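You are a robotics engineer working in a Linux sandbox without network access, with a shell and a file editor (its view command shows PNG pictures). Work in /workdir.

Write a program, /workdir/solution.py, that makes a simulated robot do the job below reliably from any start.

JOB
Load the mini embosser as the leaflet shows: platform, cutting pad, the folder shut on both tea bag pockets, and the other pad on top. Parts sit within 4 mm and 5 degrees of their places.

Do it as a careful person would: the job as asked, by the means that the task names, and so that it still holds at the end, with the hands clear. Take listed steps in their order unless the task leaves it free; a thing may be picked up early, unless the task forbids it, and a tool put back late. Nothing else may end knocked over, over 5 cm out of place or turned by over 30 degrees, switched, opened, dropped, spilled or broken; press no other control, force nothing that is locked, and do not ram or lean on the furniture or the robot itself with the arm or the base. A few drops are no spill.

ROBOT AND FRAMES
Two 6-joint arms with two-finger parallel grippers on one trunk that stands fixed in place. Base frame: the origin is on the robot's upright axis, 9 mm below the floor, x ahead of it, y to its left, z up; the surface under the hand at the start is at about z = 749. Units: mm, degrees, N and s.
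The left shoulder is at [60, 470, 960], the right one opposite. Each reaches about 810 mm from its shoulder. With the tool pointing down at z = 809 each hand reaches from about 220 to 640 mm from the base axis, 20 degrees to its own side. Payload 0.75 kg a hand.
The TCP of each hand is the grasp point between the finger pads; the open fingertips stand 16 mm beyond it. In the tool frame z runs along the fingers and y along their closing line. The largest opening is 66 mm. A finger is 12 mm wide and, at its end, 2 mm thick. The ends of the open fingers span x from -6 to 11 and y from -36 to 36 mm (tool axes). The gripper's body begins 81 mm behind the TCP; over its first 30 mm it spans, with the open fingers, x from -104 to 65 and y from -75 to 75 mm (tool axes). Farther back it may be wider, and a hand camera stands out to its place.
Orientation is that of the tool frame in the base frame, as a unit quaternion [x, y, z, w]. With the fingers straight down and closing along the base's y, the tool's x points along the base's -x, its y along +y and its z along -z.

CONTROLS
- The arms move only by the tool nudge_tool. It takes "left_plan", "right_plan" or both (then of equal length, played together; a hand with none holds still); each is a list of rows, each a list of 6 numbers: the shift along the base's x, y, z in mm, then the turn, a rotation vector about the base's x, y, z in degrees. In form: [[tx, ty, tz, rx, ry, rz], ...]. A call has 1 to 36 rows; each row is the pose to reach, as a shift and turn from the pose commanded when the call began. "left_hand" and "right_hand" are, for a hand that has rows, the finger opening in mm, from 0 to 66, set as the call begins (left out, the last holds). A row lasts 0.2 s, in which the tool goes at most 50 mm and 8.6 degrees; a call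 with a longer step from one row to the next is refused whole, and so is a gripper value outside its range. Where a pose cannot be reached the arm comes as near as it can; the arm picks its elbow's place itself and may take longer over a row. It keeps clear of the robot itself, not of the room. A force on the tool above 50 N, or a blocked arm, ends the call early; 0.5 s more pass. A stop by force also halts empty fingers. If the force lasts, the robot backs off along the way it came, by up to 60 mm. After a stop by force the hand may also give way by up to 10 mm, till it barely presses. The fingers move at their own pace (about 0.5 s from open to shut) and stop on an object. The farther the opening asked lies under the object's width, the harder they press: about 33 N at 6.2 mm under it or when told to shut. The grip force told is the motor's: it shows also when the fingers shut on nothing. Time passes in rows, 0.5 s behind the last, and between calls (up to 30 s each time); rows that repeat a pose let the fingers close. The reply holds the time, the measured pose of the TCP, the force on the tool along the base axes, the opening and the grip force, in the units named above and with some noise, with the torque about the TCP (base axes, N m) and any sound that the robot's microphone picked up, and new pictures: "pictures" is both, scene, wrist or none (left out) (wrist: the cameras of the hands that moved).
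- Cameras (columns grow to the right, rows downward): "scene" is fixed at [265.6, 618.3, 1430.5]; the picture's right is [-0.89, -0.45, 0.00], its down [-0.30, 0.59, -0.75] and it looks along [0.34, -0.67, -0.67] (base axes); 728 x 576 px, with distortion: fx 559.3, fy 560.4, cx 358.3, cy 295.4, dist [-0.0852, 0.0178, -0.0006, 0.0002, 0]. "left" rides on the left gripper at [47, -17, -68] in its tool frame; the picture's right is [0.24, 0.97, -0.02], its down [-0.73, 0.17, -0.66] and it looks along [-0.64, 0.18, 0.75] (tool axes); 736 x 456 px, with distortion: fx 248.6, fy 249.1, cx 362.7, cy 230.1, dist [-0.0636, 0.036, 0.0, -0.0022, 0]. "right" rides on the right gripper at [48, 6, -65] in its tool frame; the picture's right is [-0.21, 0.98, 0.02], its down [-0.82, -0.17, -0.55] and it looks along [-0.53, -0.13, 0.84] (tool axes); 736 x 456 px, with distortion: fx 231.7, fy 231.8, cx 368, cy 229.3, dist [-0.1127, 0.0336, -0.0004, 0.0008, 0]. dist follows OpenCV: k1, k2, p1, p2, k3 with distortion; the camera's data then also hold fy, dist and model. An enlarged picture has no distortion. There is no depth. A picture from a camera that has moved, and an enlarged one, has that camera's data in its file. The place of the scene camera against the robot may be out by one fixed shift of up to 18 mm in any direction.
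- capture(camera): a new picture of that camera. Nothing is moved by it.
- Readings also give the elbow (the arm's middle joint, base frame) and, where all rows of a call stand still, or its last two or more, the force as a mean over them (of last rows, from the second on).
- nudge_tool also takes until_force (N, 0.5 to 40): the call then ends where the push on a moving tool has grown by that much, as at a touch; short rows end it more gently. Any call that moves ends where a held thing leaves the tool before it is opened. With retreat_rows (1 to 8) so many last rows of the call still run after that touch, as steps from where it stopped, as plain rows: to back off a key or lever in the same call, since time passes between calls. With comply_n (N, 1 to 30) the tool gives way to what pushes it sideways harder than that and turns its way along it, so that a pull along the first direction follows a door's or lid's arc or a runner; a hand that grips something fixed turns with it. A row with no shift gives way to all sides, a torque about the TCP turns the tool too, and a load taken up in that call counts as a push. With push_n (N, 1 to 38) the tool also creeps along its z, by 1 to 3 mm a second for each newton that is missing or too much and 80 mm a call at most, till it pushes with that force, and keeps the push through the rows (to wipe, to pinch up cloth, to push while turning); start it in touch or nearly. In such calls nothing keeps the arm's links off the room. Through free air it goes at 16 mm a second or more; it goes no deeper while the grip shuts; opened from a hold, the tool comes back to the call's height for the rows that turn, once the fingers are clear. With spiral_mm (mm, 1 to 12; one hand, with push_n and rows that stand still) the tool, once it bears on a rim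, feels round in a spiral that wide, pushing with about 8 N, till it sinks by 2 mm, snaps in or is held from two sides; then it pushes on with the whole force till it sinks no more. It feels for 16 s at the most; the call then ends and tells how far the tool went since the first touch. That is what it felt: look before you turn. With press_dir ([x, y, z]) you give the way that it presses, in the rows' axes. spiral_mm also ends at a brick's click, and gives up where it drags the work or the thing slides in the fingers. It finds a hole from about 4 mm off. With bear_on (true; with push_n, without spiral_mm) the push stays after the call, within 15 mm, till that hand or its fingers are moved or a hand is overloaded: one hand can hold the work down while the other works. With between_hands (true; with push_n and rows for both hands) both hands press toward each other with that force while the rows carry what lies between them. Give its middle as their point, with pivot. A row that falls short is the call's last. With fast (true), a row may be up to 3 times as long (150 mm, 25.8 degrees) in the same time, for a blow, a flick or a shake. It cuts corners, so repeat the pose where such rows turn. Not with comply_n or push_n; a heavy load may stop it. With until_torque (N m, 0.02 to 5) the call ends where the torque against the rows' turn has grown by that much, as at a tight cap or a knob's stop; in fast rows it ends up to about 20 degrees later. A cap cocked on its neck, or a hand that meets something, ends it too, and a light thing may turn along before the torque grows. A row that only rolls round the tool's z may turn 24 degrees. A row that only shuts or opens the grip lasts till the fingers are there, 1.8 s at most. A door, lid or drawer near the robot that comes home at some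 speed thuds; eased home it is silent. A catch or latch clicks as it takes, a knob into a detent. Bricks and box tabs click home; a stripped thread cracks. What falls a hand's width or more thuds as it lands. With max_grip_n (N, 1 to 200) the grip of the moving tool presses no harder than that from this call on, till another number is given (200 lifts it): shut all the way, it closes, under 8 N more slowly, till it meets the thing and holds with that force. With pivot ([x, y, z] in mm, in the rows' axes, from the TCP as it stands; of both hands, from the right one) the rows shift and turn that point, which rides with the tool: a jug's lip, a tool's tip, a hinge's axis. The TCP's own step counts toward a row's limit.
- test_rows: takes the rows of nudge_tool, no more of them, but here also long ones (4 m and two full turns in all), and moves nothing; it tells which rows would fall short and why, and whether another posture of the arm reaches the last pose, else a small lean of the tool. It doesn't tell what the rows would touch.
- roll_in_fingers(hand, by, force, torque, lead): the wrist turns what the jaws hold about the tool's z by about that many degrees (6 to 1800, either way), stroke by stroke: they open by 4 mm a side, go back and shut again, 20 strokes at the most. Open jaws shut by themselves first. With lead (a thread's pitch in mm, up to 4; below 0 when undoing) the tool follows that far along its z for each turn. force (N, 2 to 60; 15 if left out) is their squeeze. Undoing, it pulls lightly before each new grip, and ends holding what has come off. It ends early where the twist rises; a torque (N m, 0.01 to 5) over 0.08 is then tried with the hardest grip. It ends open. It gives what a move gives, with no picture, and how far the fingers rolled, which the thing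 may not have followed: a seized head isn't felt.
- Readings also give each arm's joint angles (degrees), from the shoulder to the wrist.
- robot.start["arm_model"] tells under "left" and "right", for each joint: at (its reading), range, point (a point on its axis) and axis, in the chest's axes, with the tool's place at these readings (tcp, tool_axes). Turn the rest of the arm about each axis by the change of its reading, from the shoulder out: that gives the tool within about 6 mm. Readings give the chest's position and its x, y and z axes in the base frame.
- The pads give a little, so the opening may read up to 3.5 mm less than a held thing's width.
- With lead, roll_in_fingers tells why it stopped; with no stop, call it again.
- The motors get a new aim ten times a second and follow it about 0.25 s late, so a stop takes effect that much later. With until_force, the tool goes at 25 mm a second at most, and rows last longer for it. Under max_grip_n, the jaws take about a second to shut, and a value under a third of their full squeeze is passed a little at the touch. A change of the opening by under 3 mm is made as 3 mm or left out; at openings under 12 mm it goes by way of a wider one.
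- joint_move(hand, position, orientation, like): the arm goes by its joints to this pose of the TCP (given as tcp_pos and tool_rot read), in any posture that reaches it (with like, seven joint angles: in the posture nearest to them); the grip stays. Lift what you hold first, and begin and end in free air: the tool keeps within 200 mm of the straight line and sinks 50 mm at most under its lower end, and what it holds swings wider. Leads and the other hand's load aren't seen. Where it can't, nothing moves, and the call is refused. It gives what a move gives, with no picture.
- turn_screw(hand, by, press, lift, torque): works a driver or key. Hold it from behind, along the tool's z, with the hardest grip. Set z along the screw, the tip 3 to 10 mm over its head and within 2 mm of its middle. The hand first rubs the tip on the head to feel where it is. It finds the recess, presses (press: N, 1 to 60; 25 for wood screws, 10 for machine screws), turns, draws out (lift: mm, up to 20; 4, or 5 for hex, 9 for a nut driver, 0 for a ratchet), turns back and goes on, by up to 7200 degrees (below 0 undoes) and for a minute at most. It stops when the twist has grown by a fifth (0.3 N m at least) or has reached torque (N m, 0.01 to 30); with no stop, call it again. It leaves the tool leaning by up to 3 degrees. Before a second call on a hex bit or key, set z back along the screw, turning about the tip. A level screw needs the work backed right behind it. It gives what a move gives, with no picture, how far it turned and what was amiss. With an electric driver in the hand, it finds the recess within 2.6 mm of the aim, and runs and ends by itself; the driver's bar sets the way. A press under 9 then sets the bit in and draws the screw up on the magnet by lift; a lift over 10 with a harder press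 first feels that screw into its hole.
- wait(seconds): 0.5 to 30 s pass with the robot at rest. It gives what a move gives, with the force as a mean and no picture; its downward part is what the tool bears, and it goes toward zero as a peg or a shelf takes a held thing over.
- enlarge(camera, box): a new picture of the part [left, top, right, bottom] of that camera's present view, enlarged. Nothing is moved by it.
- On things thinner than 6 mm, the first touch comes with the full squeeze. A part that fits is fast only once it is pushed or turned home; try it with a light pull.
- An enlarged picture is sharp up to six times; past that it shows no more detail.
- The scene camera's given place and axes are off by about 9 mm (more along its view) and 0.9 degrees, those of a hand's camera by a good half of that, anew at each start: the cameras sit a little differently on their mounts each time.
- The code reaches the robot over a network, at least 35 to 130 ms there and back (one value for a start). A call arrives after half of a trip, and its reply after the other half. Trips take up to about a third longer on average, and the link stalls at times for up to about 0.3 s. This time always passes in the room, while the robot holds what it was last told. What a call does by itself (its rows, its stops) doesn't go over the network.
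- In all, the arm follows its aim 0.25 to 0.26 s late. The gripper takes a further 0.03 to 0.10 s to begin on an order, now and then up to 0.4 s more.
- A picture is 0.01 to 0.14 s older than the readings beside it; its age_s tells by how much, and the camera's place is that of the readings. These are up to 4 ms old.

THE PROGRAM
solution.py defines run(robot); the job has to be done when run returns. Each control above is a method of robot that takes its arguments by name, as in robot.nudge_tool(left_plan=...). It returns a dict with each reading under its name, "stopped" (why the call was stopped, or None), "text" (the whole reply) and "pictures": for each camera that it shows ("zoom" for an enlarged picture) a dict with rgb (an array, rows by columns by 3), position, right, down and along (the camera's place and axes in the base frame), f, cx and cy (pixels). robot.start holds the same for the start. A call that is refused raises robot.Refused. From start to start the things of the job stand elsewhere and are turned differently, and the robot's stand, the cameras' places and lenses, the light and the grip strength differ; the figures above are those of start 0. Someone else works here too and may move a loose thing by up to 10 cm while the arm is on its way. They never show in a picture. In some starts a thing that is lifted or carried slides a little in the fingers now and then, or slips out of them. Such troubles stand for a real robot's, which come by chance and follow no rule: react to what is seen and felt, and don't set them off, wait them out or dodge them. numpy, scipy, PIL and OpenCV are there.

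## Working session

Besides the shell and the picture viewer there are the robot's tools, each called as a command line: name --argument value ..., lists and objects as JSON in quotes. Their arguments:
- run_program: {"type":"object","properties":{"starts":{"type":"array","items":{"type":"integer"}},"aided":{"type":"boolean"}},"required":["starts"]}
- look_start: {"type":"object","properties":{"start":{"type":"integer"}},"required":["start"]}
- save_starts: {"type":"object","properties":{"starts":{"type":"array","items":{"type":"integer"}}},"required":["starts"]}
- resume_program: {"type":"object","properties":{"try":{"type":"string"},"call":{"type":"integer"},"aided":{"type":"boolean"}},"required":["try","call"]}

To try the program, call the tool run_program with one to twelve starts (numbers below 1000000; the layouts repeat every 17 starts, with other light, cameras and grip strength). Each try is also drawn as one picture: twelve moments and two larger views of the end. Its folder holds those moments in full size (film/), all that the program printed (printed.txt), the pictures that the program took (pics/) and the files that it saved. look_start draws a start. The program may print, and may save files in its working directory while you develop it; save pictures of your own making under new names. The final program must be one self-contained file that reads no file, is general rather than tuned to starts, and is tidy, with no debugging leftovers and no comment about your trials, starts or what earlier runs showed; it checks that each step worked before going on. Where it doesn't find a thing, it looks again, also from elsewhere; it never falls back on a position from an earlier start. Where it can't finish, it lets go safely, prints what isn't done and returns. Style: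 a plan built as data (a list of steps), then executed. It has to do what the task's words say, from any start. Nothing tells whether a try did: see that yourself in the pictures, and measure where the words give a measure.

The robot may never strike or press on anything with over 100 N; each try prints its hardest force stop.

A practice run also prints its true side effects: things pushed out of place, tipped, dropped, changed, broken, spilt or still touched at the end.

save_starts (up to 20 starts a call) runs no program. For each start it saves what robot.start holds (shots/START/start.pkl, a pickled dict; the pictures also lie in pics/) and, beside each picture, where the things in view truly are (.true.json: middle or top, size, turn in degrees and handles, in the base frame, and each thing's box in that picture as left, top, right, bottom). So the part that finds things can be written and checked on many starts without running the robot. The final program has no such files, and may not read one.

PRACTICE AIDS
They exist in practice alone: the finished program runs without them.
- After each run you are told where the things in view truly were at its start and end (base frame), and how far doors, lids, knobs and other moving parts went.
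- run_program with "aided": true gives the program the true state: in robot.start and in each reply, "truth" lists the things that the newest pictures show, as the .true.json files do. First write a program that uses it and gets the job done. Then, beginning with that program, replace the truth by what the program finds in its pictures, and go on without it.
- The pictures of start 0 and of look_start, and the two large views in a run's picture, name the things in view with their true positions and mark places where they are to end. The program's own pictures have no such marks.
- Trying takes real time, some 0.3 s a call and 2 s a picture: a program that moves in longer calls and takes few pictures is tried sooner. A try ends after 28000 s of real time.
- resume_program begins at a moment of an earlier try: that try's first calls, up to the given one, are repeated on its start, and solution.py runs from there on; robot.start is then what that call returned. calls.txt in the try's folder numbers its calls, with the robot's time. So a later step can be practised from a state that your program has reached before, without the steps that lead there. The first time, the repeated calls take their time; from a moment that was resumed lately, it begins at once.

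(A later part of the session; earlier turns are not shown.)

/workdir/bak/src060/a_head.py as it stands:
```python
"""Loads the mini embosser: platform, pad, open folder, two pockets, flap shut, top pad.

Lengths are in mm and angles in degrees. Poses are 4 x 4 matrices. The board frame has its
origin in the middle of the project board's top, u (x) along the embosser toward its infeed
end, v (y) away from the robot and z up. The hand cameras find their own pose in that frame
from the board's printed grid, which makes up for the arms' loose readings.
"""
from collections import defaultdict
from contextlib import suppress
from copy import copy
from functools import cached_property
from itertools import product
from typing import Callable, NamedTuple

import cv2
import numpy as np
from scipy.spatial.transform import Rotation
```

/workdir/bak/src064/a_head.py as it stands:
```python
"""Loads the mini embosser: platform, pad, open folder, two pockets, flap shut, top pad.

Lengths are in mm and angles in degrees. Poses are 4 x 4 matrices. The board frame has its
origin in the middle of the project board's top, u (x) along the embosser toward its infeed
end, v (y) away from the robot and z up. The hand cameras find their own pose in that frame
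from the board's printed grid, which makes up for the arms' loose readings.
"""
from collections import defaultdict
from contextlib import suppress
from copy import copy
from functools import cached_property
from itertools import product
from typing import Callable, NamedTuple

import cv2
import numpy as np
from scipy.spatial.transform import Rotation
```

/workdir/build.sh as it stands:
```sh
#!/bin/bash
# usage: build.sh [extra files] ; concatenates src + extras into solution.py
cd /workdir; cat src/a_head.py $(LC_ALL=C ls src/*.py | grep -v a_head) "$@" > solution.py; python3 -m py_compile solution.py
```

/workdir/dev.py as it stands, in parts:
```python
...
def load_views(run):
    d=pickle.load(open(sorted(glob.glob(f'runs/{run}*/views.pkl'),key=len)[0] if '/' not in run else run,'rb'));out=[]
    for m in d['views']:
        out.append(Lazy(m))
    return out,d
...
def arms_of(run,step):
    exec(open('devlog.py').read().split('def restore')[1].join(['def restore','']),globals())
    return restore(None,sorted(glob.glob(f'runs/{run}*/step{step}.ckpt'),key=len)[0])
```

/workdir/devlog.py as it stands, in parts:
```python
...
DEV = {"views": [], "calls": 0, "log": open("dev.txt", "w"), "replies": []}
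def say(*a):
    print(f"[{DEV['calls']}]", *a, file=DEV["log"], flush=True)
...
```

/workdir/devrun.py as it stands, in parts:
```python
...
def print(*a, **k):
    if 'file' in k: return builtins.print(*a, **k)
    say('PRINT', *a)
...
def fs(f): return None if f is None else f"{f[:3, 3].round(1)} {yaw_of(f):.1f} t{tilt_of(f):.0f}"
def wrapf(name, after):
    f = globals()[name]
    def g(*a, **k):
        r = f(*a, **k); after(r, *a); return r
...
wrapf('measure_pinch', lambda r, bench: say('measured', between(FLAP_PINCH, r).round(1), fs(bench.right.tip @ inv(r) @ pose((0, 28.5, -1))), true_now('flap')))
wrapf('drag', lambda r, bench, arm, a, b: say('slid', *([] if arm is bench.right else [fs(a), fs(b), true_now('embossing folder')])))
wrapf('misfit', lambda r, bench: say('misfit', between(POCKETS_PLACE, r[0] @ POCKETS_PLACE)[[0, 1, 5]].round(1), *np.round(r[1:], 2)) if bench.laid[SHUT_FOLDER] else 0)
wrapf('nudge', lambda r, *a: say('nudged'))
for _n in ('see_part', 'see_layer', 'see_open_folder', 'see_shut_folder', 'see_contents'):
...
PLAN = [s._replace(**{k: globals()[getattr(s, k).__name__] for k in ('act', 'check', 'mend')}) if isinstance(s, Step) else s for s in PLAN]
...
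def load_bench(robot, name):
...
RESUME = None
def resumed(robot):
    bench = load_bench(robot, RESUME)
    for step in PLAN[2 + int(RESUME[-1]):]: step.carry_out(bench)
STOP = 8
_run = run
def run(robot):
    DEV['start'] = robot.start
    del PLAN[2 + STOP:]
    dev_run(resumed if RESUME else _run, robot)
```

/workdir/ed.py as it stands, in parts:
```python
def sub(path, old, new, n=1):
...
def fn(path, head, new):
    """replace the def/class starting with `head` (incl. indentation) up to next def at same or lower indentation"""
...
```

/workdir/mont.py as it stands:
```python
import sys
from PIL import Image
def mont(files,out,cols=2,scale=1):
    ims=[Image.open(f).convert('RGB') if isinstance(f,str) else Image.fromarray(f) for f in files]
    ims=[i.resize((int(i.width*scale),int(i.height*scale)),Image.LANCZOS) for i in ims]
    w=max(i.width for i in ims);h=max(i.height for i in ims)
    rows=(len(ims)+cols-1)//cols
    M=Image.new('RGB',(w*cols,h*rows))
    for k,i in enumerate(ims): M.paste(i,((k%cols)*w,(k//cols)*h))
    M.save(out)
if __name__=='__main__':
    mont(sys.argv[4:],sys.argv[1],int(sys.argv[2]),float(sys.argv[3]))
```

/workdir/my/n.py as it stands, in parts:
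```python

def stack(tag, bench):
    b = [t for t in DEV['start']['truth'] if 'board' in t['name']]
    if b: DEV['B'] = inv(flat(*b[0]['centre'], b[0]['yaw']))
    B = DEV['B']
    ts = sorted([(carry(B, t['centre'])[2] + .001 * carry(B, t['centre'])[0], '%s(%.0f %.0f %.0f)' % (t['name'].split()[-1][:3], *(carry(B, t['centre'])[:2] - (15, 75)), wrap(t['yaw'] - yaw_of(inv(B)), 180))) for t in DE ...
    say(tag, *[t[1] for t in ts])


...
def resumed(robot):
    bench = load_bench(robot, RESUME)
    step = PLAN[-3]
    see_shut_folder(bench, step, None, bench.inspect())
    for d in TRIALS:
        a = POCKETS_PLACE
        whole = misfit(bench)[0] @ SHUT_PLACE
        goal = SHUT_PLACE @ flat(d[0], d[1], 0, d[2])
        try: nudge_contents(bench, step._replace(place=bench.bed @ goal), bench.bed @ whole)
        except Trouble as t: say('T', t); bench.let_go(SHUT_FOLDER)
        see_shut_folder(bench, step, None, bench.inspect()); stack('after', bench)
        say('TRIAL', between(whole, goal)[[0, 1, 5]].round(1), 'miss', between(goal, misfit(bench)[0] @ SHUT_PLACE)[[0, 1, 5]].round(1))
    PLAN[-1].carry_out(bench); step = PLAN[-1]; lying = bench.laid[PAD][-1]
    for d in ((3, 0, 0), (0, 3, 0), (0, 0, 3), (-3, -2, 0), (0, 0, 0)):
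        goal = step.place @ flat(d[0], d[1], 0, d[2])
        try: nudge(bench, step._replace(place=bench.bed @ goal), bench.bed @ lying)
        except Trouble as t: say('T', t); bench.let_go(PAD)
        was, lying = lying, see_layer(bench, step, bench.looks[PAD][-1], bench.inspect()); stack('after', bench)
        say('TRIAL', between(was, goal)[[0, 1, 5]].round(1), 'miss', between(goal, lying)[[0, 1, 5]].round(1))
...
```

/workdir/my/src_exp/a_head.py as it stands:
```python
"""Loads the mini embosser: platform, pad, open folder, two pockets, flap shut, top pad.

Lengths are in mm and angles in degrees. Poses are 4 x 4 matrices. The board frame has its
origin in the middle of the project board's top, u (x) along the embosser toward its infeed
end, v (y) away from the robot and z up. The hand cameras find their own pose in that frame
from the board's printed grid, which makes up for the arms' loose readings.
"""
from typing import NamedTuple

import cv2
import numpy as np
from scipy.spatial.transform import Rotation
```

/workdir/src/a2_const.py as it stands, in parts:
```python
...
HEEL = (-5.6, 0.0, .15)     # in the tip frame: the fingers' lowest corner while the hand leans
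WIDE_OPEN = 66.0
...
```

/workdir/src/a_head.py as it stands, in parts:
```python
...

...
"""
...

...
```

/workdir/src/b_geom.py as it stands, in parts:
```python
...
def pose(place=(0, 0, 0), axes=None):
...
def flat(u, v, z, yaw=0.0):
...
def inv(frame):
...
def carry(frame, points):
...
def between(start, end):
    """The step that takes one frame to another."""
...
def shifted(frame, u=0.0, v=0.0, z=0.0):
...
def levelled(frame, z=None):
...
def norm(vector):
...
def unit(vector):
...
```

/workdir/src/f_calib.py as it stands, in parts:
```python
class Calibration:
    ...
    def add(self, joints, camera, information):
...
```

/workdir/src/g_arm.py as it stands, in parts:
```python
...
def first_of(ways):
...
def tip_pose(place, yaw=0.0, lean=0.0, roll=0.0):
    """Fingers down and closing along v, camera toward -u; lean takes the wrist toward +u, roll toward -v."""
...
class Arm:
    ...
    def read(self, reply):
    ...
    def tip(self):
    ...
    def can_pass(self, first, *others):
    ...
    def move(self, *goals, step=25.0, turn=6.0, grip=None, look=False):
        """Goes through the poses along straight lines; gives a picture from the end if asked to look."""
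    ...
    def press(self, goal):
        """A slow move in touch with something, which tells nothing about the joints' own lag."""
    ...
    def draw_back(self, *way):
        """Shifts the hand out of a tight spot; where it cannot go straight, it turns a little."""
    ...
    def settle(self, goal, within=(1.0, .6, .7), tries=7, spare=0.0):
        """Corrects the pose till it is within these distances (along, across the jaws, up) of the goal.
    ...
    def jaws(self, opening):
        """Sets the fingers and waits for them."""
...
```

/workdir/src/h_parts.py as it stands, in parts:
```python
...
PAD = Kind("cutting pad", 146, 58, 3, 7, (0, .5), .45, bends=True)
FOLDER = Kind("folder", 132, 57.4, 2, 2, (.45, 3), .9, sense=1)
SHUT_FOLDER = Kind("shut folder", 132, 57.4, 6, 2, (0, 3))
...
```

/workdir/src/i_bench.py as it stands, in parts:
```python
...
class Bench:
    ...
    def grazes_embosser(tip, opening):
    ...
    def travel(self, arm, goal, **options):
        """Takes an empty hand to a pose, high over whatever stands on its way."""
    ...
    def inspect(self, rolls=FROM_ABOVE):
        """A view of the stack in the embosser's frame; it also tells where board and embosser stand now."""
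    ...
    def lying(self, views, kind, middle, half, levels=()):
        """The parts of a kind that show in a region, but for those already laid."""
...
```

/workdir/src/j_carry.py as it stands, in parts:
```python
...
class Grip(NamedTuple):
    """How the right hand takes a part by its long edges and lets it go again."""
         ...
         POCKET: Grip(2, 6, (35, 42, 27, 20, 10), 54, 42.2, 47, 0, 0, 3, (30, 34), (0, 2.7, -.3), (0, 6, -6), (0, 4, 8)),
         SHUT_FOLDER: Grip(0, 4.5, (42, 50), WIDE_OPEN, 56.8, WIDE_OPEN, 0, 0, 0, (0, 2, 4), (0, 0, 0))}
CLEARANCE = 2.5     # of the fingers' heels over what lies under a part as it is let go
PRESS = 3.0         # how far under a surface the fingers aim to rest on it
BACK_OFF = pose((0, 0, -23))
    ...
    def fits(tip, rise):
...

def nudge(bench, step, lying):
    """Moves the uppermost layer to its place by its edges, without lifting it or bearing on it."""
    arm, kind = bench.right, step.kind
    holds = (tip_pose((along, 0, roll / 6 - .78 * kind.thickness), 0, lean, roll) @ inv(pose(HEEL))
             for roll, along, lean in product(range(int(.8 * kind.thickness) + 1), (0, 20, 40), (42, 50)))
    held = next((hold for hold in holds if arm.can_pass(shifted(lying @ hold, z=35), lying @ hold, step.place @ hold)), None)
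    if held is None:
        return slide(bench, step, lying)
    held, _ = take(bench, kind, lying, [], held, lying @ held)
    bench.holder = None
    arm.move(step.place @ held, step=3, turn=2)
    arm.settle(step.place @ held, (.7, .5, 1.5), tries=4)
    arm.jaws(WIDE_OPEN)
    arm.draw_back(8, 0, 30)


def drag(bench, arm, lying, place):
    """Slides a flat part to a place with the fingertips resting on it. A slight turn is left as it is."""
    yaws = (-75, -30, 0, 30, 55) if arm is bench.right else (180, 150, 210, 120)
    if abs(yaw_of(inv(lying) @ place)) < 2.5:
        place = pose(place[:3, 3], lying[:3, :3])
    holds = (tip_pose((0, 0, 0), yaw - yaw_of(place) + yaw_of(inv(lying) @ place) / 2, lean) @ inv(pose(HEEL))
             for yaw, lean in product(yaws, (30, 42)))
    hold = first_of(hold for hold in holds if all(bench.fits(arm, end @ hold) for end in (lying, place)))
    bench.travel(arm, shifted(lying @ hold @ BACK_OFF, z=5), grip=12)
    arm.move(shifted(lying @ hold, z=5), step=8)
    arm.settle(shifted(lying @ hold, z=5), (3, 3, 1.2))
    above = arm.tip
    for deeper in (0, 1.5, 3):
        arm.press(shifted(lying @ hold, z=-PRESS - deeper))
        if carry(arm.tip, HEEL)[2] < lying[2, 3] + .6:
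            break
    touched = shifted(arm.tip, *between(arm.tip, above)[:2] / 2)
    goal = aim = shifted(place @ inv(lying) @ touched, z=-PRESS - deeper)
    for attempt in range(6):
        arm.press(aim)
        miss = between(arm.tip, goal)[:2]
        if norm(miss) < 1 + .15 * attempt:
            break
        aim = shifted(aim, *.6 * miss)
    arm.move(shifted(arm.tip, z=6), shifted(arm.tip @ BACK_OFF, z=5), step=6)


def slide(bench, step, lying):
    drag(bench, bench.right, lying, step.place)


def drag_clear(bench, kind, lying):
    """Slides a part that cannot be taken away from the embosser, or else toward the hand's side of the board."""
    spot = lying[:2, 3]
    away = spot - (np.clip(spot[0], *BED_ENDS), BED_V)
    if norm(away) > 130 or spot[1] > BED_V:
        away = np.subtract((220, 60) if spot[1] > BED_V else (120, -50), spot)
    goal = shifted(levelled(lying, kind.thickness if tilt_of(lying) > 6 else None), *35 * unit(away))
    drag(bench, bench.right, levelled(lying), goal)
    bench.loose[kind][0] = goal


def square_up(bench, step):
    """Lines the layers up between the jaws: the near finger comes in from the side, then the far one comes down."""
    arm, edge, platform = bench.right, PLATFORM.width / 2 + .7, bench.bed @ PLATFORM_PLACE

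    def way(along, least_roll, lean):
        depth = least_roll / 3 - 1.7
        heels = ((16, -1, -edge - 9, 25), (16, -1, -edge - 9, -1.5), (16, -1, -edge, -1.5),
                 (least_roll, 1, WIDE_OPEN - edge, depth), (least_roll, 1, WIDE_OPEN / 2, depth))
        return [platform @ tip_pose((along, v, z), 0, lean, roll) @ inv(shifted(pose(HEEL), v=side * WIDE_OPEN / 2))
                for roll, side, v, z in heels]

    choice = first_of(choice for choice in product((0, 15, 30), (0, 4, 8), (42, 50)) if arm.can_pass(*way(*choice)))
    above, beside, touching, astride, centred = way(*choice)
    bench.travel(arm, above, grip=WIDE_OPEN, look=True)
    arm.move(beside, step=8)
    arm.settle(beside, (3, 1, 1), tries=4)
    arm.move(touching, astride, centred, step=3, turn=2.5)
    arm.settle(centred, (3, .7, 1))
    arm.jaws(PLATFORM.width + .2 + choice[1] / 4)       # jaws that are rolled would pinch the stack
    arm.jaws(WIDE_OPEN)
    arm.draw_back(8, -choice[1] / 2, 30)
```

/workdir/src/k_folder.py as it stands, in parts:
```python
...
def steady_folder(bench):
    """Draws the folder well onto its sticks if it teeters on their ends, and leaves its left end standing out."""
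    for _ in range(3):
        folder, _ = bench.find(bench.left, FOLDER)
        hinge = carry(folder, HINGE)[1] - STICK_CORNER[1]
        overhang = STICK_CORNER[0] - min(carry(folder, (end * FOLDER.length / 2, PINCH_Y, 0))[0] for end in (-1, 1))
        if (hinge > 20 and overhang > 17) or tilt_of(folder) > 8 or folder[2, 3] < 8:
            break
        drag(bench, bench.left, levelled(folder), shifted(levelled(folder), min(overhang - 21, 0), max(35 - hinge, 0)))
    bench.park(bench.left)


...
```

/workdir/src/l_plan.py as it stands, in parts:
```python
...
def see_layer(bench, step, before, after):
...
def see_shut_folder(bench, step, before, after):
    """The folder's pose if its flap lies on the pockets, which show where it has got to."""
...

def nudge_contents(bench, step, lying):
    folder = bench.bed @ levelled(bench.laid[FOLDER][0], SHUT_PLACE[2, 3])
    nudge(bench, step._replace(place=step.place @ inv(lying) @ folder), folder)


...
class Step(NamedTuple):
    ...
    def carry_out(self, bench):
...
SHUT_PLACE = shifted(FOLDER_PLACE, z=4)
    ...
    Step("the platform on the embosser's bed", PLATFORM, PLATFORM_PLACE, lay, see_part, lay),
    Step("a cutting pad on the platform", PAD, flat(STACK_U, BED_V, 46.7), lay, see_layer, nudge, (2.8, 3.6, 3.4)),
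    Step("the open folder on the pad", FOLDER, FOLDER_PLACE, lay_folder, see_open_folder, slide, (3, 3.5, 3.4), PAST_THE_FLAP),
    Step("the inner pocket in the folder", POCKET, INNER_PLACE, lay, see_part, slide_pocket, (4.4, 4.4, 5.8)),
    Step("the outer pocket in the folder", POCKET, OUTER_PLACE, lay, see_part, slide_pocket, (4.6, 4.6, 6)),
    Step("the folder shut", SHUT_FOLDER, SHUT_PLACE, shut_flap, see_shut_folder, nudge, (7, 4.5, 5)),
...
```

View /workdir/runs/069_start76/film.png

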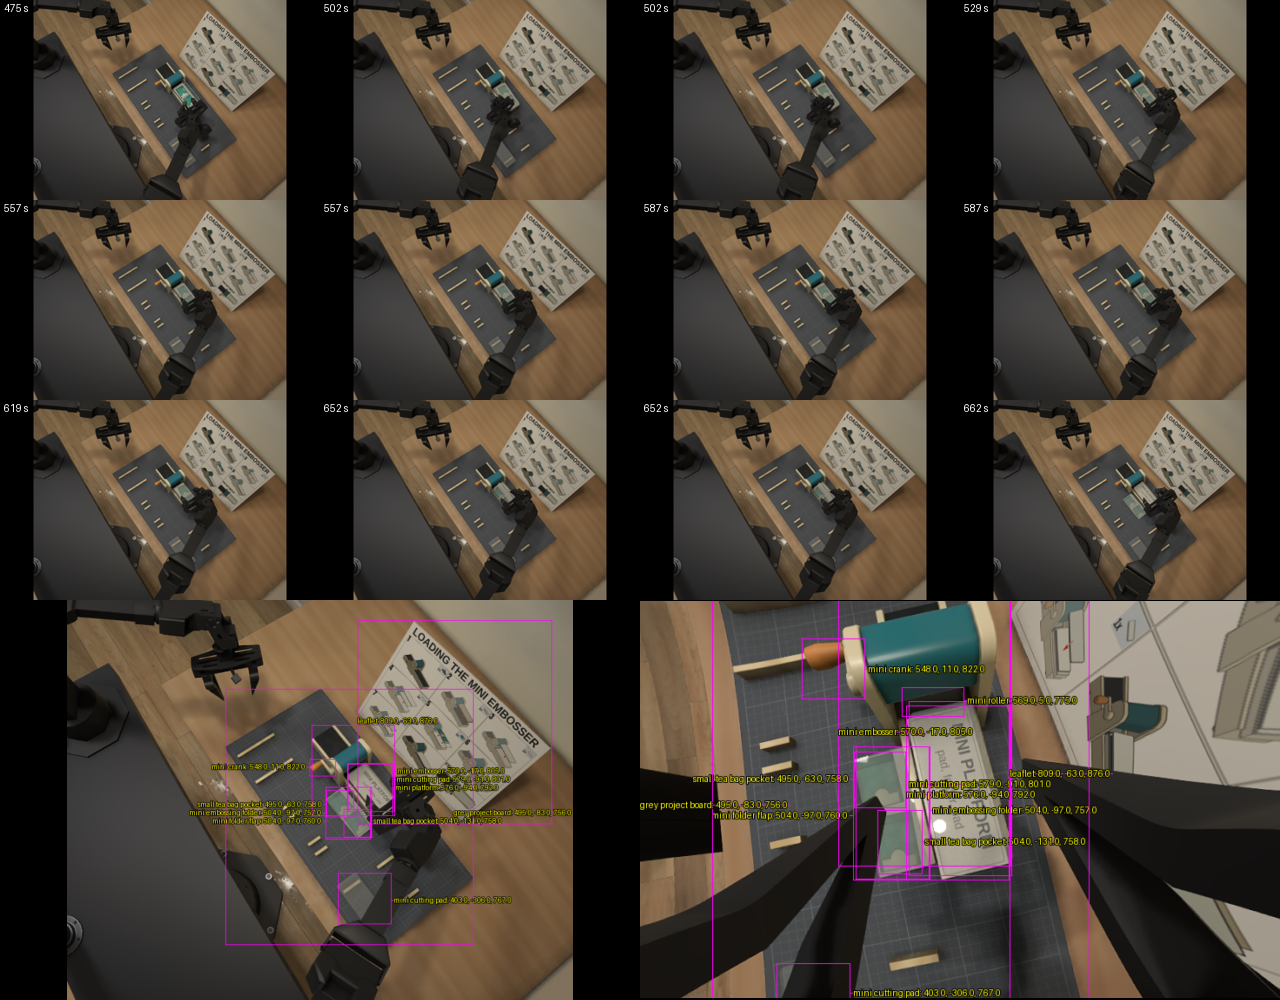

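```bash
cd /workdir && cat > t_x.py <<'E'
from dev import *
V,d=load_views(sys.argv[1]);L,R=arms_of(sys.argv[2],6);last=None
for c,n,r in d['replies']:
    if int(sys.argv[3])<=c<=int(sys.argv[4]) and 'right_opening' in r:
        R.read(r);hs=[carry(R.tip,np.add(HEEL,(0,s*R.opening/2,0))) for s in (-1,1)]
        ts=sorted([(t['name'].split()[-1][:3],*[int(x) for x in t['centre']],int(t.get('yaw',''))) for t in r['truth'] if t['name'].split()[-1] in('folder','pocket')],key=lambda t:(t[0],t[2]))
        s=' '.join(str(x) for t in ts for x in t)
        if s!=last: print(c,r['right_opening'],r['right_grip_force'],*[(h-(15,75,0)).round(1)[1:] for h in hs],s)
        last=s
E
python3 t_x.py 069_start76 064_start76 3 78
```

```text
3 65.9 0.0 [-32.9  68.3] [32.9 68.1] fol 568 -97 803 -89 poc 570 -128 805 -90 poc 568 -66 805 -93
8 57.0 0.0 [-28.6  48. ] [28.4 48. ] fol 570 -97 803 -90 poc 571 -129 805 -91 poc 571 -66 805 -94
9 57.0 0.1 [-24.5  48.2] [32.4 48.2] fol 574 -97 803 -91 poc 575 -128 805 -92 poc 575 -65 805 -95
10 57.0 0.1 [-25.4  46.8] [31.5 46.6] fol 573 -97 803 -90 poc 574 -128 805 -90 poc 574 -65 805 -94
22 57.0 0.0 [-22.5  48.3] [34.4 48.3] fol 576 -97 803 -90 poc 577 -128 805 -92 poc 580 -66 805 -97
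23 57.0 0.0 [-29.2  46.9] [27.8 46.5] fol 570 -96 803 -90 poc 572 -128 805 -92 poc 574 -65 805 -97
24 57.0 0.1 [-26.5  48.5] [30.5 48.7] fol 572 -96 803 -91 poc 573 -128 805 -92 poc 576 -65 805 -97
39 57.0 0.0 [-22.9  45.8] [33.7 45.9] fol 576 -97 803 -92 poc 578 -128 805 -93 poc 581 -66 805 -98
40 57.0 0.3 [-26.   46.8] [31. 47.] fol 573 -96 803 -90 poc 575 -127 805 -91 poc 576 -65 805 -96
51 65.9 0.2 [-25.3  49.6] [40.4 49.6] fol 573 -96 803 -90 poc 576 -127 805 -91 poc 577 -65 805 -96
52 65.9 0.1 [-24.7  49. ] [41.  49.4] fol 574 -96 803 -91 poc 576 -127 805 -91 poc 577 -65 805 -97
55 57.0 0.1 [-20.8  48.5] [36.  48.9] fol 579 -96 803 -92 poc 584 -128 805 -95 poc 586 -65 805 -100
56 57.0 0.0 [-27.8  48.8] [29.2 48.6] fol 572 -95 803 -89 poc 579 -126 805 -91 poc 577 -63 805 -97
66 65.9 0.1 [-22.8  51.2] [43.  51.2] fol 572 -95 803 -89 poc 579 -126 805 -91 poc 578 -63 805 -97
67 65.9 0.1 [-22.4  51.1] [43.4 51. ] fol 573 -94 803 -89 poc 579 -126 805 -92 poc 578 -63 805 -97
69 65.9 0.0 [-22.3  51.5] [43.5 51.8] fol 573 -95 803 -89 poc 579 -126 805 -92 poc 578 -63 805 -97
70 65.9 0.0 [-23.1  51.2] [42.6 51.4] fol 572 -96 803 -89 poc 578 -127 805 -91 poc 577 -64 805 -97
71 57.0 0.2 [-19.2  51.1] [37.6 50.9] fol 576 -96 803 -89 poc 584 -127 805 -92 poc 581 -64 805 -98
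72 56.6 0.0 [-24.2  51.1] [32.4 51. ] fol 571 -97 803 -87 poc 580 -128 805 -90 poc 576 -65 805 -96
74 57.0 0.0 [-25.3  51.3] [31.7 51.7] fol 570 -97 803 -87 poc 579 -128 805 -89 poc 575 -65 805 -96
75 65.9 0.0 [-30.5  51.1] [35.4 51.3] fol 565 -97 806 -87 poc 575 -128 808 -90 poc 569 -65 808 -95
76 65.9 0.1 [-32.6  72.3] [33.3 72.2] fol 563 -98 803 -86 poc 574 -129 805 -89 poc 567 -66 805 -95
```

```bash
cd /workdir && cat > x.py <<'E'
from ed import *
fn('j_','def drag(','''
def drag(bench, arm, lying, way):
    """Rests the fingertips on the origin of a level frame and slides what lies there by that way."""
    yaws = (-75, -30, 0, 30, 55) if arm is bench.right else (180, 150, 210, 120)
    holds = (tip_pose(lying[:3, 3], yaw, lean) @ inv(pose(HEEL)) for yaw, lean in product(yaws, (30, 42)))
    hold = first_of(hold for hold in holds if all(bench.fits(arm, end) and not bench.grazes_embosser(end, 20)
                                                  for end in (hold, shifted(hold, *way), shifted(hold @ BACK_OFF, z=5))))
    bench.travel(arm, shifted(hold @ BACK_OFF, z=5), grip=12)
    arm.move(shifted(hold, z=4), step=8)
    arm.settle(shifted(hold, z=4), (3, 3, 1.2))
    above = arm.tip
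    for deeper in (0, 1.5, 3):
        arm.press(shifted(hold, *between(hold, above)[:2], -PRESS - deeper))
        if arm.tip[2, 3] < hold[2, 3] + .6:
            break
    DEV['drag'] = [hold, above, arm.tip]
    goal = aim = shifted(arm.tip, *between(arm.tip, above)[:2] / 2 + way, -PRESS - deeper)
    for attempt in range(6):
        arm.press(aim)
        miss = between(arm.tip, goal)[:2]
        if norm(miss) < .6 + .15 * attempt:
            break
        aim = shifted(aim, *.6 * miss)
    DEV['drag'] += [arm.tip, attempt]
    arm.move(shifted(arm.tip, z=6), shifted(arm.tip @ BACK_OFF, z=5), step=6)
''')
fn('j_','def slide(','''
def slide(bench, step, lying):
    """Drags a part toward its place by a point so far off its middle that it turns as it trails behind."""
    _, across, _, _, _, turn = between(lying, step.place)
    reach = .38 * step.kind.length
    point = pose((reach * np.tanh(np.radians(turn) * reach * 1.5 / (across + np.copysign(.3, across))), 0, 0))
    DEV['point'] = point
    drag(bench, bench.right, lying @ point, between(lying @ point, step.place @ point)[:2])
''')
sub('j_',"drag(bench, bench.right, levelled(lying), goal)","drag(bench, bench.right, lying, 35 * unit(away))")
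sub('k_',"drag(bench, bench.left, levelled(folder), shifted(levelled(folder), min(overhang - 21, 0), max(35 - hinge, 0)))","drag(bench, bench.left, folder, (min(overhang - 21, 0), max(35 - hinge, 0)))")
s=open('my/w.py').read()
st=s[s.index('def stack'):s.index('TRIALS')]
open('my/n.py','w').write('\n'+st+'''
def resumed(robot):
    bench = load_bench(robot, RESUME)
    step = PLAN[-3]; rng = np.random.default_rng(1)
    see_shut_folder(bench, step, None, bench.inspect())
    for n in range(16):
        globals()['PRESS'] = (3, 1.8)[n % 2]
        d = rng.uniform(-2.2, 2.2, 3)
        was = levelled(bench.laid[FOLDER][0], 52.7)
        goal = SHUT_PLACE @ flat(d[0], d[1], 0, d[2])
        slide(bench, step._replace(place=bench.bed @ goal), bench.bed @ was)
        now = see_shut_folder(bench, step, None, bench.inspect()); stack('after', bench)
        hold, above, touch, end, k = DEV['drag']; p = DEV['point']
        say('TRIAL', *np.round([PRESS, p[0, 3], *between(was @ p, goal @ p)[[0, 1, 5]], *between(was @ p, now @ p)[[0, 1, 5]], *between(above, touch)[:2], *between(touch, end)[:2], touch[2, 3] - hold[2, 3], k], 1))
RESUME = '/workdir/runs/064_start76/step6'
''')
E
python3 x.py; ./build.sh devlog.py devrun.py my/n.py
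```

```text
(no output)
```

resume_program --try "064_start76" --call 239 --aided true

```text
start 76: the program ran to its end; ended at 1219 s after 205 calls; force stops 0; side effects: none; picture: runs/070_start76/film.png
truly, at the start (base frame, mm): mini platform middle [656.0, -372.0, 762.0], turned -68.0 degrees; mini cutting pad middle [506.0, -302.0, 767.0], turned -89.0 degrees; mini embossing folder middle [368.0, 149.0, 769.0], turned -102.0 degrees; small tea bag pocket middle [383.0, -11.0, 766.0], turned -83.0 degrees; small tea bag pocket middle [387.0, -126.0, 766.0], turned -91.0 degrees; mini cutting pad middle [403.0, -306.0, 767.0], turned -87.0 degrees; mini folder flap middle [424.0, 137.0, 769.0], turned to 180.0 degrees (shut 0.0, open 180.0); mini crank middle [546.0, 11.0, 822.0], turned to -0.0 degrees (shut 0.0, open 360.0); grey project board middle [495.0, -82.0, 756.0], turned -88.0 degrees; mini embosser middle [568.0, -18.0, 805.0], turned -88.0 degrees; mini roller middle [567.0, 5.0, 775.0], turned to -0.0 degrees (shut 0.0, open 360.0)
truly, at the end (base frame, mm): mini platform middle [572.0, -95.0, 792.0], turned -88.0 degrees; mini cutting pad middle [571.0, -96.0, 801.0], turned -88.0 degrees; mini embossing folder middle [569.0, -97.0, 803.0], turned -85.0 degrees; small tea bag pocket middle [573.0, -128.0, 805.0], turned -86.0 degrees; small tea bag pocket middle [567.0, -66.0, 805.0], turned -89.0 degrees; mini cutting pad middle [403.0, -306.0, 767.0], turned -87.0 degrees; mini folder flap middle [569.0, -97.0, 807.0], turned to -0.0 degrees (shut 0.0, open 180.0); mini embosser middle [568.0, -18.0, 805.0], turned -88.0 degrees; mini crank middle [546.0, 11.0, 822.0], turned to -0.7 degrees (shut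 0.0, open 360.0); grey project board middle [495.0, -83.0, 756.0], turned -88.0 degrees; mini roller middle [567.0, 5.0, 775.0], turned to -0.7 degrees (shut 0.0, open 360.0); leaflet middle [809.0, -63.0, 876.0], turned -84.0 degrees
truly, parts that move: mini folder flap turns from 0 (shut) to 180 (open) degrees: 180 at the start, -0 to 180 on the way, -0 at the end; mini crank turns from 0 (shut) to 360 (open) degrees: -0 at the start, -0.7 to -0 on the way, -0.7 at the end; mini roller turns from 0 (shut) to 360 (open) degrees: -0 at the start, -0.7 to -0 on the way, -0.7 at the end
```

```bash
cd /workdir && f=$(ls -d runs/*_start76 | tail -1); grep "TRIAL\|Error\|Trouble" $f/dev.txt | cut -d' ' -f3- | column -t; grep after $f/dev.txt | sed -n '1p;8p;$p'
```

```text
[15] after pla(-0 2 0) pad(1 1 0) fol(-0 2 -1) poc(-31 3 -5) poc(31 1 -2)
[106] after pla(-0 2 0) pad(1 1 0) fol(-0 -3 1) poc(-32 -3 -3) poc(32 -2 1)
[205] after pla(-0 2 0) pad(1 1 0) fol(2 -2 3) poc(-29 -2 -1) poc(33 1 2)bash: column: command not found
```

```bash
cd /workdir && cat > t_dr.py <<'E'
import numpy as np,sys,glob
np.set_printoptions(precision=2,suppress=True,linewidth=200)
R=np.array([l.split()[2:] for r in sys.argv[1:] for f in glob.glob(f'runs/{r}*/dev.txt') for l in open(f) if 'TRIAL' in l],float)
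print('press d | want u v yaw | got u v yaw | touch shift | hand way | z | k');print(R if len(R)<20 else '')
for p in np.unique(R[:,0]):
    X=R[R[:,0]==p];e=X[:,5:8]-X[:,2:5];print(p,'miss',e.mean(0),e.std(0),'vs hand way',(X[:,5:7]-X[:,10:12]).mean(0),(X[:,5:7]-X[:,10:12]).std(0),'incl touch',(X[:,5:7]-X[:,10:12]-X[:,8:10]).mean(0),(X[:,5:7]-X[:,10:12]-X[:,8:10]).std(0))
E
python3 t_dr.py 070
```

```text
press d | want u v yaw | got u v yaw | touch shift | hand way | z | k
[[  3.   16.9  -1.1   2.5   0.7  -2.    3.    0.   -0.3  -0.3  -1.9   2.8  -0.9   3. ]
 [  1.8 -28.8   2.8  -4.5   1.9   2.5  -5.    0.    0.4   0.6   2.2  -5.3  -0.5   3. ]
 [  3.   45.2  -0.2   3.8   2.5   0.5   4.4  -0.7   1.   -1.   -0.1   4.7  -0.7   5. ]
 [  1.8 -49.   -4.3  -4.3   3.2  -3.1  -5.1   0.7  -0.5   1.3  -3.8  -5.4  -0.7   3. ]
 [  3.   24.8   0.2   3.7   1.4  -0.5   3.8   0.8   0.1   0.7  -0.2   3.   -0.8   0. ]
 [  1.8 -18.6   1.2  -3.7   1.1   2.   -3.    0.   -0.4  -0.4   1.   -3.5  -0.6   1. ]
 [  3.   50.2  -1.9   2.5   2.6  -2.5   1.8  -0.8  -0.1   1.   -1.9   1.6  -0.7   3. ]
 [  1.8 -50.1   0.9  -5.1   4.4   0.9  -5.    2.2  -0.2  -0.4   1.2  -4.8  -0.1   1. ]
 [  3.    3.8   3.    2.9   0.2   4.    3.    0.8  -0.4   0.3   3.8   3.2  -0.8   3. ]
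 [  1.8 -26.8  -4.   -3.2   1.3   0.    0.5   0.    0.    0.5  -4.6  -3.4  -0.5   1. ]
 [  3.    3.8  -3.   -3.3  -0.2  -4.5  -3.5   0.   -0.9   0.7  -3.4  -4.1  -0.8   3. ]
 [  1.8  24.4   2.6   2.8   1.1   3.    2.1   1.5   0.2   0.7   3.2   2.3  -0.6   2. ]
 [  3.  -50.1  -3.7   2.7  -2.4  -4.5   1.    0.   -1.5   1.   -2.9   1.5  -0.9   4. ]
 [  1.8 -49.6   1.    0.7  -0.7   1.    1.2  -0.8  -0.3   0.6   1.4   1.1  -0.8   2. ]
 [  3.    0.1   2.3  -2.2  -0.    1.   -2.    0.    0.3   0.9   1.7  -2.2  -0.8   1. ]
 [  1.8 -19.5   0.9   1.1  -0.4   2.    1.    0.   -0.    0.6   0.3   0.4  -0.7   2. ]]
1.8 miss [ 0.9   0.36 -1.04] [1.28 1.36 1.08] vs hand way [0.92 0.66] [1.54 1.25] incl touch [1.02 0.23] [1.55 1.33]
3.0 miss [-0.51 -0.14 -0.59] [0.84 0.7  1.8 ] vs hand way [-0.45  0.12] [0.66 0.41] incl touch [-0.23 -0.29] [0.45 0.68]
```

```bash
cd /workdir && cat > x.py <<'E'
from ed import *
fn('j_','def nudge(','''
def push_round(bench, kind, lying, turn):
    """Turns a flat part by about that angle: the near finger slowly pushes one end of it away."""
    arm, along = bench.right, np.copysign(.42 * kind.length, turn)
    edge, depth, push = -kind.width / 2, -.6 * kind.thickness, min(np.radians(turn) * along * 2, 6)
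    heels = ((edge - 4, 20), (edge - 4, depth), (edge + push, depth))
    ways = ([lying @ tip_pose((along, v, z), 0, lean, roll) @ inv(shifted(pose(HEEL), v=-15)) for v, z in heels]
            for roll, lean in product((30, 38), (42, 30, 50)))
    above, beside, end = first_of(way for way in ways if arm.can_pass(*way))
    bench.travel(arm, above, grip=30, look=True)
    arm.move(beside, step=8)
    arm.settle(beside, (3, 1, .15 * kind.thickness + .2))
    arm.move(end, step=2)
    DEV['drag'] = push, between(end, arm.tip)[:3]
    arm.draw_back(8, -15, 25)
''')
fn('j_','def slide(','''
def slide(bench, step, lying):
    """Pushes a part round if it lies askew, and else drags it to its place."""
    way = between(lying, step.place)
    if abs(way[5]) > step.leeway[2]:
        push_round(bench, step.kind, lying, way[5])
    else:
        drag(bench, bench.right, lying, way[:2])
''')
sub('j_',""",
         SHUT_FOLDER: Grip(0, 4.5, (42, 50), WIDE_OPEN, 56.8, WIDE_OPEN, 0, 0, 0, (0, 2, 4), (0, 0, 0))}""","}")
sub('j_',"    DEV['drag'] = [hold, above, arm.tip]\n","")
sub('j_',"    DEV['drag'] += [arm.tip, attempt]\n","")
sub('j_',"Rests the fingertips on the origin of a level frame and slides what lies there by that way.","Slides a flat part by that way with the fingertips resting on its middle.")
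sub('j_',"""        heels = ((16, -1, -edge - 9, 25), (16, -1, -edge - 9, -1.5), (16, -1, -edge, -1.5),
                 (least_roll, 1, WIDE_OPEN - edge, depth), (least_roll, 1, WIDE_OPEN / 2, depth))
""","""        heels = ((16, -1, -edge - 9, 25), (16, -1, -edge - 9, -1.5), (16, -1, -edge, -1.5),
                 *((least_roll, 1, v, depth) for v in (WIDE_OPEN - edge, edge, WIDE_OPEN / 2)))
""")
sub('j_',"above, beside, touching, astride, centred = way(*choice)","above, beside, *pushes, centred = way(*choice)")
sub('j_',"arm.move(touching, astride, centred, step=3, turn=2.5)","arm.move(*pushes, centred, step=3, turn=2.5)")
sub('j_','''"""Lines the layers up between the jaws: the near finger comes in from the side, then the far one comes down."""''','''"""Lines the layers up between the jaws.

    Each finger first pushes slowly from its side, as a knock would make the pockets slide in the folder.
    """''')
fn('l_','def nudge_contents(','''
def slide_contents(bench, step, lying):
    """Slides the shut folder by the way that it and its pockets have to go as a whole."""
    folder = bench.bed @ levelled(bench.laid[FOLDER][0], SHUT_PLACE[2, 3])
    slide(bench, step._replace(place=step.place @ inv(lying) @ folder), folder)
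''')
sub('l_','nudge_contents','slide_contents',0);sub('l_',', nudge, (',', slide, (',0)
sub('l_',"(3, 3.5, 3.4), PAST","(3, 3.5, 6), PAST");sub('l_',"(4.4, 4.4, 5.8)","(4.4, 4.4, 7)");sub('l_',"(4.6, 4.6, 6)","(4.6, 4.6, 7)")
sub('devrun.py',"wrapf('nudge', lambda r, *a: say('nudged'))","wrapf('push_round', lambda r, *a: say('pushed'))")
sub('devrun.py',"[fs(a), fs(b), true_now","[fs(a), np.round(b), true_now")
s=open('my/w.py').read()
st=s[s.index('def stack'):s.index('TRIALS')]
open('my/n.py','w').write('\n'+st+'''
def resumed(robot):
    bench = load_bench(robot, RESUME)
    step = PLAN[-2]; rng = np.random.default_rng(1)
    now = see_shut_folder(bench, step, None, bench.inspect())
    for turn in (3, -2, 1, -3, 2, -1, 2.5):
        was = now
        push_round(bench, SHUT_FOLDER, bench.bed @ was, turn)
        now = see_shut_folder(bench, step, None, bench.inspect())
        say('TRIAL', turn, *DEV['drag'], between(was, now)[[0, 1, 5]].round(1))
        drag(bench, bench.right, bench.bed @ now, between(now, step.place)[:2])
        now = see_shut_folder(bench, step, None, bench.inspect())
        say('TRIAL back', between(step.place, now)[[0, 1, 5]].round(1))
    stack('after', bench)
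    step.carry_out(bench); stack('after', bench)
    PLAN[-1].carry_out(bench); step = PLAN[-1]; lying = bench.laid[PAD][-1]
    for d in ((3, 0, 0), (0, 3, 0), (0, 0, 4), (-3, -2, 0), (0, 0, -3), (0, 0, 0)):
        goal = step.place @ flat(d[0], d[1], 0, d[2])
        slide(bench, step._replace(place=bench.bed @ goal), bench.bed @ lying)
        was, lying = lying, see_layer(bench, step, bench.looks[PAD][-1], bench.inspect()); stack('after', bench)
        say('TRIAL', between(was, goal)[[0, 1, 5]].round(1), 'got', between(was, lying)[[0, 1, 5]].round(1))
RESUME = '/workdir/runs/064_start76/step6'
''')
E
python3 x.py; ./build.sh devlog.py devrun.py my/n.py
```

```text
(no output)
```

resume_program --try "064_start76" --call 239 --aided true

```text
start 76: the program ran to its end; ended at 1387 s after 277 calls; force stops 0; side effects: none; picture: runs/071_start76/film.png
truly, at the start (base frame, mm): mini platform middle [656.0, -372.0, 762.0], turned -68.0 degrees; mini cutting pad middle [506.0, -302.0, 767.0], turned -89.0 degrees; mini embossing folder middle [368.0, 149.0, 769.0], turned -102.0 degrees; small tea bag pocket middle [383.0, -11.0, 766.0], turned -83.0 degrees; small tea bag pocket middle [387.0, -126.0, 766.0], turned -91.0 degrees; mini cutting pad middle [403.0, -306.0, 767.0], turned -87.0 degrees; mini folder flap middle [424.0, 137.0, 769.0], turned to 180.0 degrees (shut 0.0, open 180.0); mini crank middle [546.0, 11.0, 822.0], turned to -0.0 degrees (shut 0.0, open 360.0); grey project board middle [495.0, -82.0, 756.0], turned -88.0 degrees; mini embosser middle [568.0, -18.0, 805.0], turned -88.0 degrees; mini roller middle [567.0, 5.0, 775.0], turned to -0.0 degrees (shut 0.0, open 360.0)
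truly, at the end (base frame, mm): mini platform middle [570.0, -95.0, 792.0], turned -88.0 degrees; mini cutting pad middle [570.0, -96.0, 801.0], turned -88.0 degrees; mini embossing folder middle [569.0, -94.0, 803.0], turned -87.0 degrees; small tea bag pocket middle [573.0, -125.0, 805.0], turned -86.0 degrees; small tea bag pocket middle [568.0, -63.0, 805.0], turned -90.0 degrees; mini cutting pad middle [571.0, -94.0, 809.0], turned -88.0 degrees; mini folder flap middle [569.0, -94.0, 807.0], turned to -0.0 degrees (shut 0.0, open 180.0); mini embosser middle [568.0, -18.0, 805.0], turned -88.0 degrees; mini crank middle [546.0, 11.0, 822.0], turned to -0.8 degrees (shut 0.0, open 360.0); grey project board middle [495.0, -83.0, 756.0], turned -88.0 degrees; mini roller middle [567.0, 5.0, 775.0], turned to -0.8 degrees (shut 0.0, open 360.0); leaflet middle [809.0, -63.0, 876.0], turned -84.0 degrees
truly, parts that move: mini folder flap turns from 0 (shut) to 180 (open) degrees: 180 at the start, -0 to 180 on the way, -0 at the end; mini crank turns from 0 (shut) to 360 (open) degrees: -0 at the start, -0.8 to -0 on the way, -0.8 at the end; mini roller turns from 0 (shut) to 360 (open) degrees: -0 at the start, -0.8 to -0 on the way, -0.8 at the end
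```

```bash
cd /workdir && f=$(ls -d runs/*_start76 | tail -1); grep "TRIAL\|Error\|Trouble\|after\|misfit\|PRINT" $f/dev.txt | cut -c1-130
```

```text
[8] TRIAL 3 5.805663223833938 [-0.09  0.88  1.65] [-0.5  4.1  3.8]
[21] TRIAL back [ 0.6 -0.7  1.5]
[28] TRIAL -2 3.870442149222625 [ 0.66  0.06 -0.73] [ 1.   3.5 -3. ]
[42] TRIAL back [-0.9 -1.2 -1.5]
[48] TRIAL 1 1.9352210746113125 [0.53 0.49 0.15] [0.  2.5 2.3]
[61] TRIAL back [ 0.2 -0.8  0.8]
[68] TRIAL -3 5.805663223833938 [ 0.89 -0.03  0.09] [ 0.5  5.  -4.5]
[81] TRIAL back [ 0.1 -0.3 -3. ]
[87] TRIAL 2 3.870442149222625 [-1.33 -0.68  0.45] [-0.5  2.5  2.3]
[99] TRIAL back [-0.4  1.2 -0.7]
[106] TRIAL -1 1.9352210746113125 [ 0.52  0.54 -0.02] [ 0.6  3.  -2.2]
[122] TRIAL back [-1.8  0.7 -3. ]
[128] TRIAL 2.5 4.838052686528281 [-0.13  1.08  0.3 ] [-1.1  4.9  3.7]
[141] TRIAL back [ 1.1 -0.4  0.8]
[141] after pla(-0 1 0) pad(1 -0 0) fol(2 -3 1) poc(-29 -2 -2) poc(33 0 2)
[173] after pla(-0 -0 0) pad(1 -0 0) fol(-1 -1 1) poc(-32 -1 -2) poc(30 1 2)
[211] after pla(-0 -0 0) pad(1 -0 0) fol(-1 -1 1) poc(-32 -1 -2) poc(30 1 2) pad(3 -1 0)
[211] TRIAL [ 2.5 -1.  -0.8] got [ 2.5 -1.5 -0.8]
[224] after pla(-0 -0 0) pad(1 -0 0) fol(-1 -1 1) poc(-32 -1 -2) poc(30 1 2) pad(1 1 0)
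[224] TRIAL [-3.   3.5  0. ] got [-1.5  3.   0.8]
[237] after pla(-0 -0 0) pad(1 -0 0) fol(-1 -1 1) poc(-32 -1 -2) poc(30 1 2) pad(2 -1 0)
[237] TRIAL [-1.5 -2.5  3.2] got [ 0.  -3.5  0. ]
[254] after pla(-0 -0 0) pad(1 -0 0) fol(-1 -1 1) poc(-32 -1 -2) poc(30 1 2) pad(-1 -1 1)
[254] TRIAL [-4.5 -1.  -0.8] got [-2.5 -0.5  0. ]
[263] after pla(-0 -0 0) pad(1 -0 0) fol(-1 -1 1) poc(-32 -1 -2) poc(30 1 2) pad(-1 -0 0)
[263] TRIAL [ 1.   1.5 -3.8] got [ 0.   1.5 -0.8]
[277] after pla(-0 -0 0) pad(1 -0 0) fol(-1 -1 1) poc(-32 -1 -2) poc(30 1 2) pad(-1 1 0)
[277] TRIAL [1. 0. 0.] got [0.5 0.  0. ]
```

```bash
cd /workdir && cat > x.py <<'E'
from ed import *
sub('j_',"    DEV['drag'] = push, between(end, arm.tip)[:3]\n","")
sub('j_',"edge, depth, push = -kind.width / 2, -.6 * kind.thickness, min(np.radians(turn) * along * 2, 6)","edge, depth, push = -kind.width / 2 - .8, -.7 * kind.thickness, min(np.radians(turn) * along * 1.65, 7)")
E
python3 x.py; ./build.sh devlog.py devrun.py; cat lg.sh
```

```text
#!/bin/bash
# lg.sh RUN [from-pattern]
for d in runs/$1_start*; do echo "== ${d#runs/}"; sed -n "/${2:-.}/,\$p" $d/dev.txt | grep -v "checkpoint\|cpu" | grep -v "${3:-zzzz}" | sed 's/  */ /g; s/\. / /g; s/\.\]/]/g; s/\[ /[/g; s/ \]/]/g; s/\.0 / /g; s/ t0//g; s/cutting //g; s/ end .*//; s/TRUE/T/g' | cut -c1-140; done
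```

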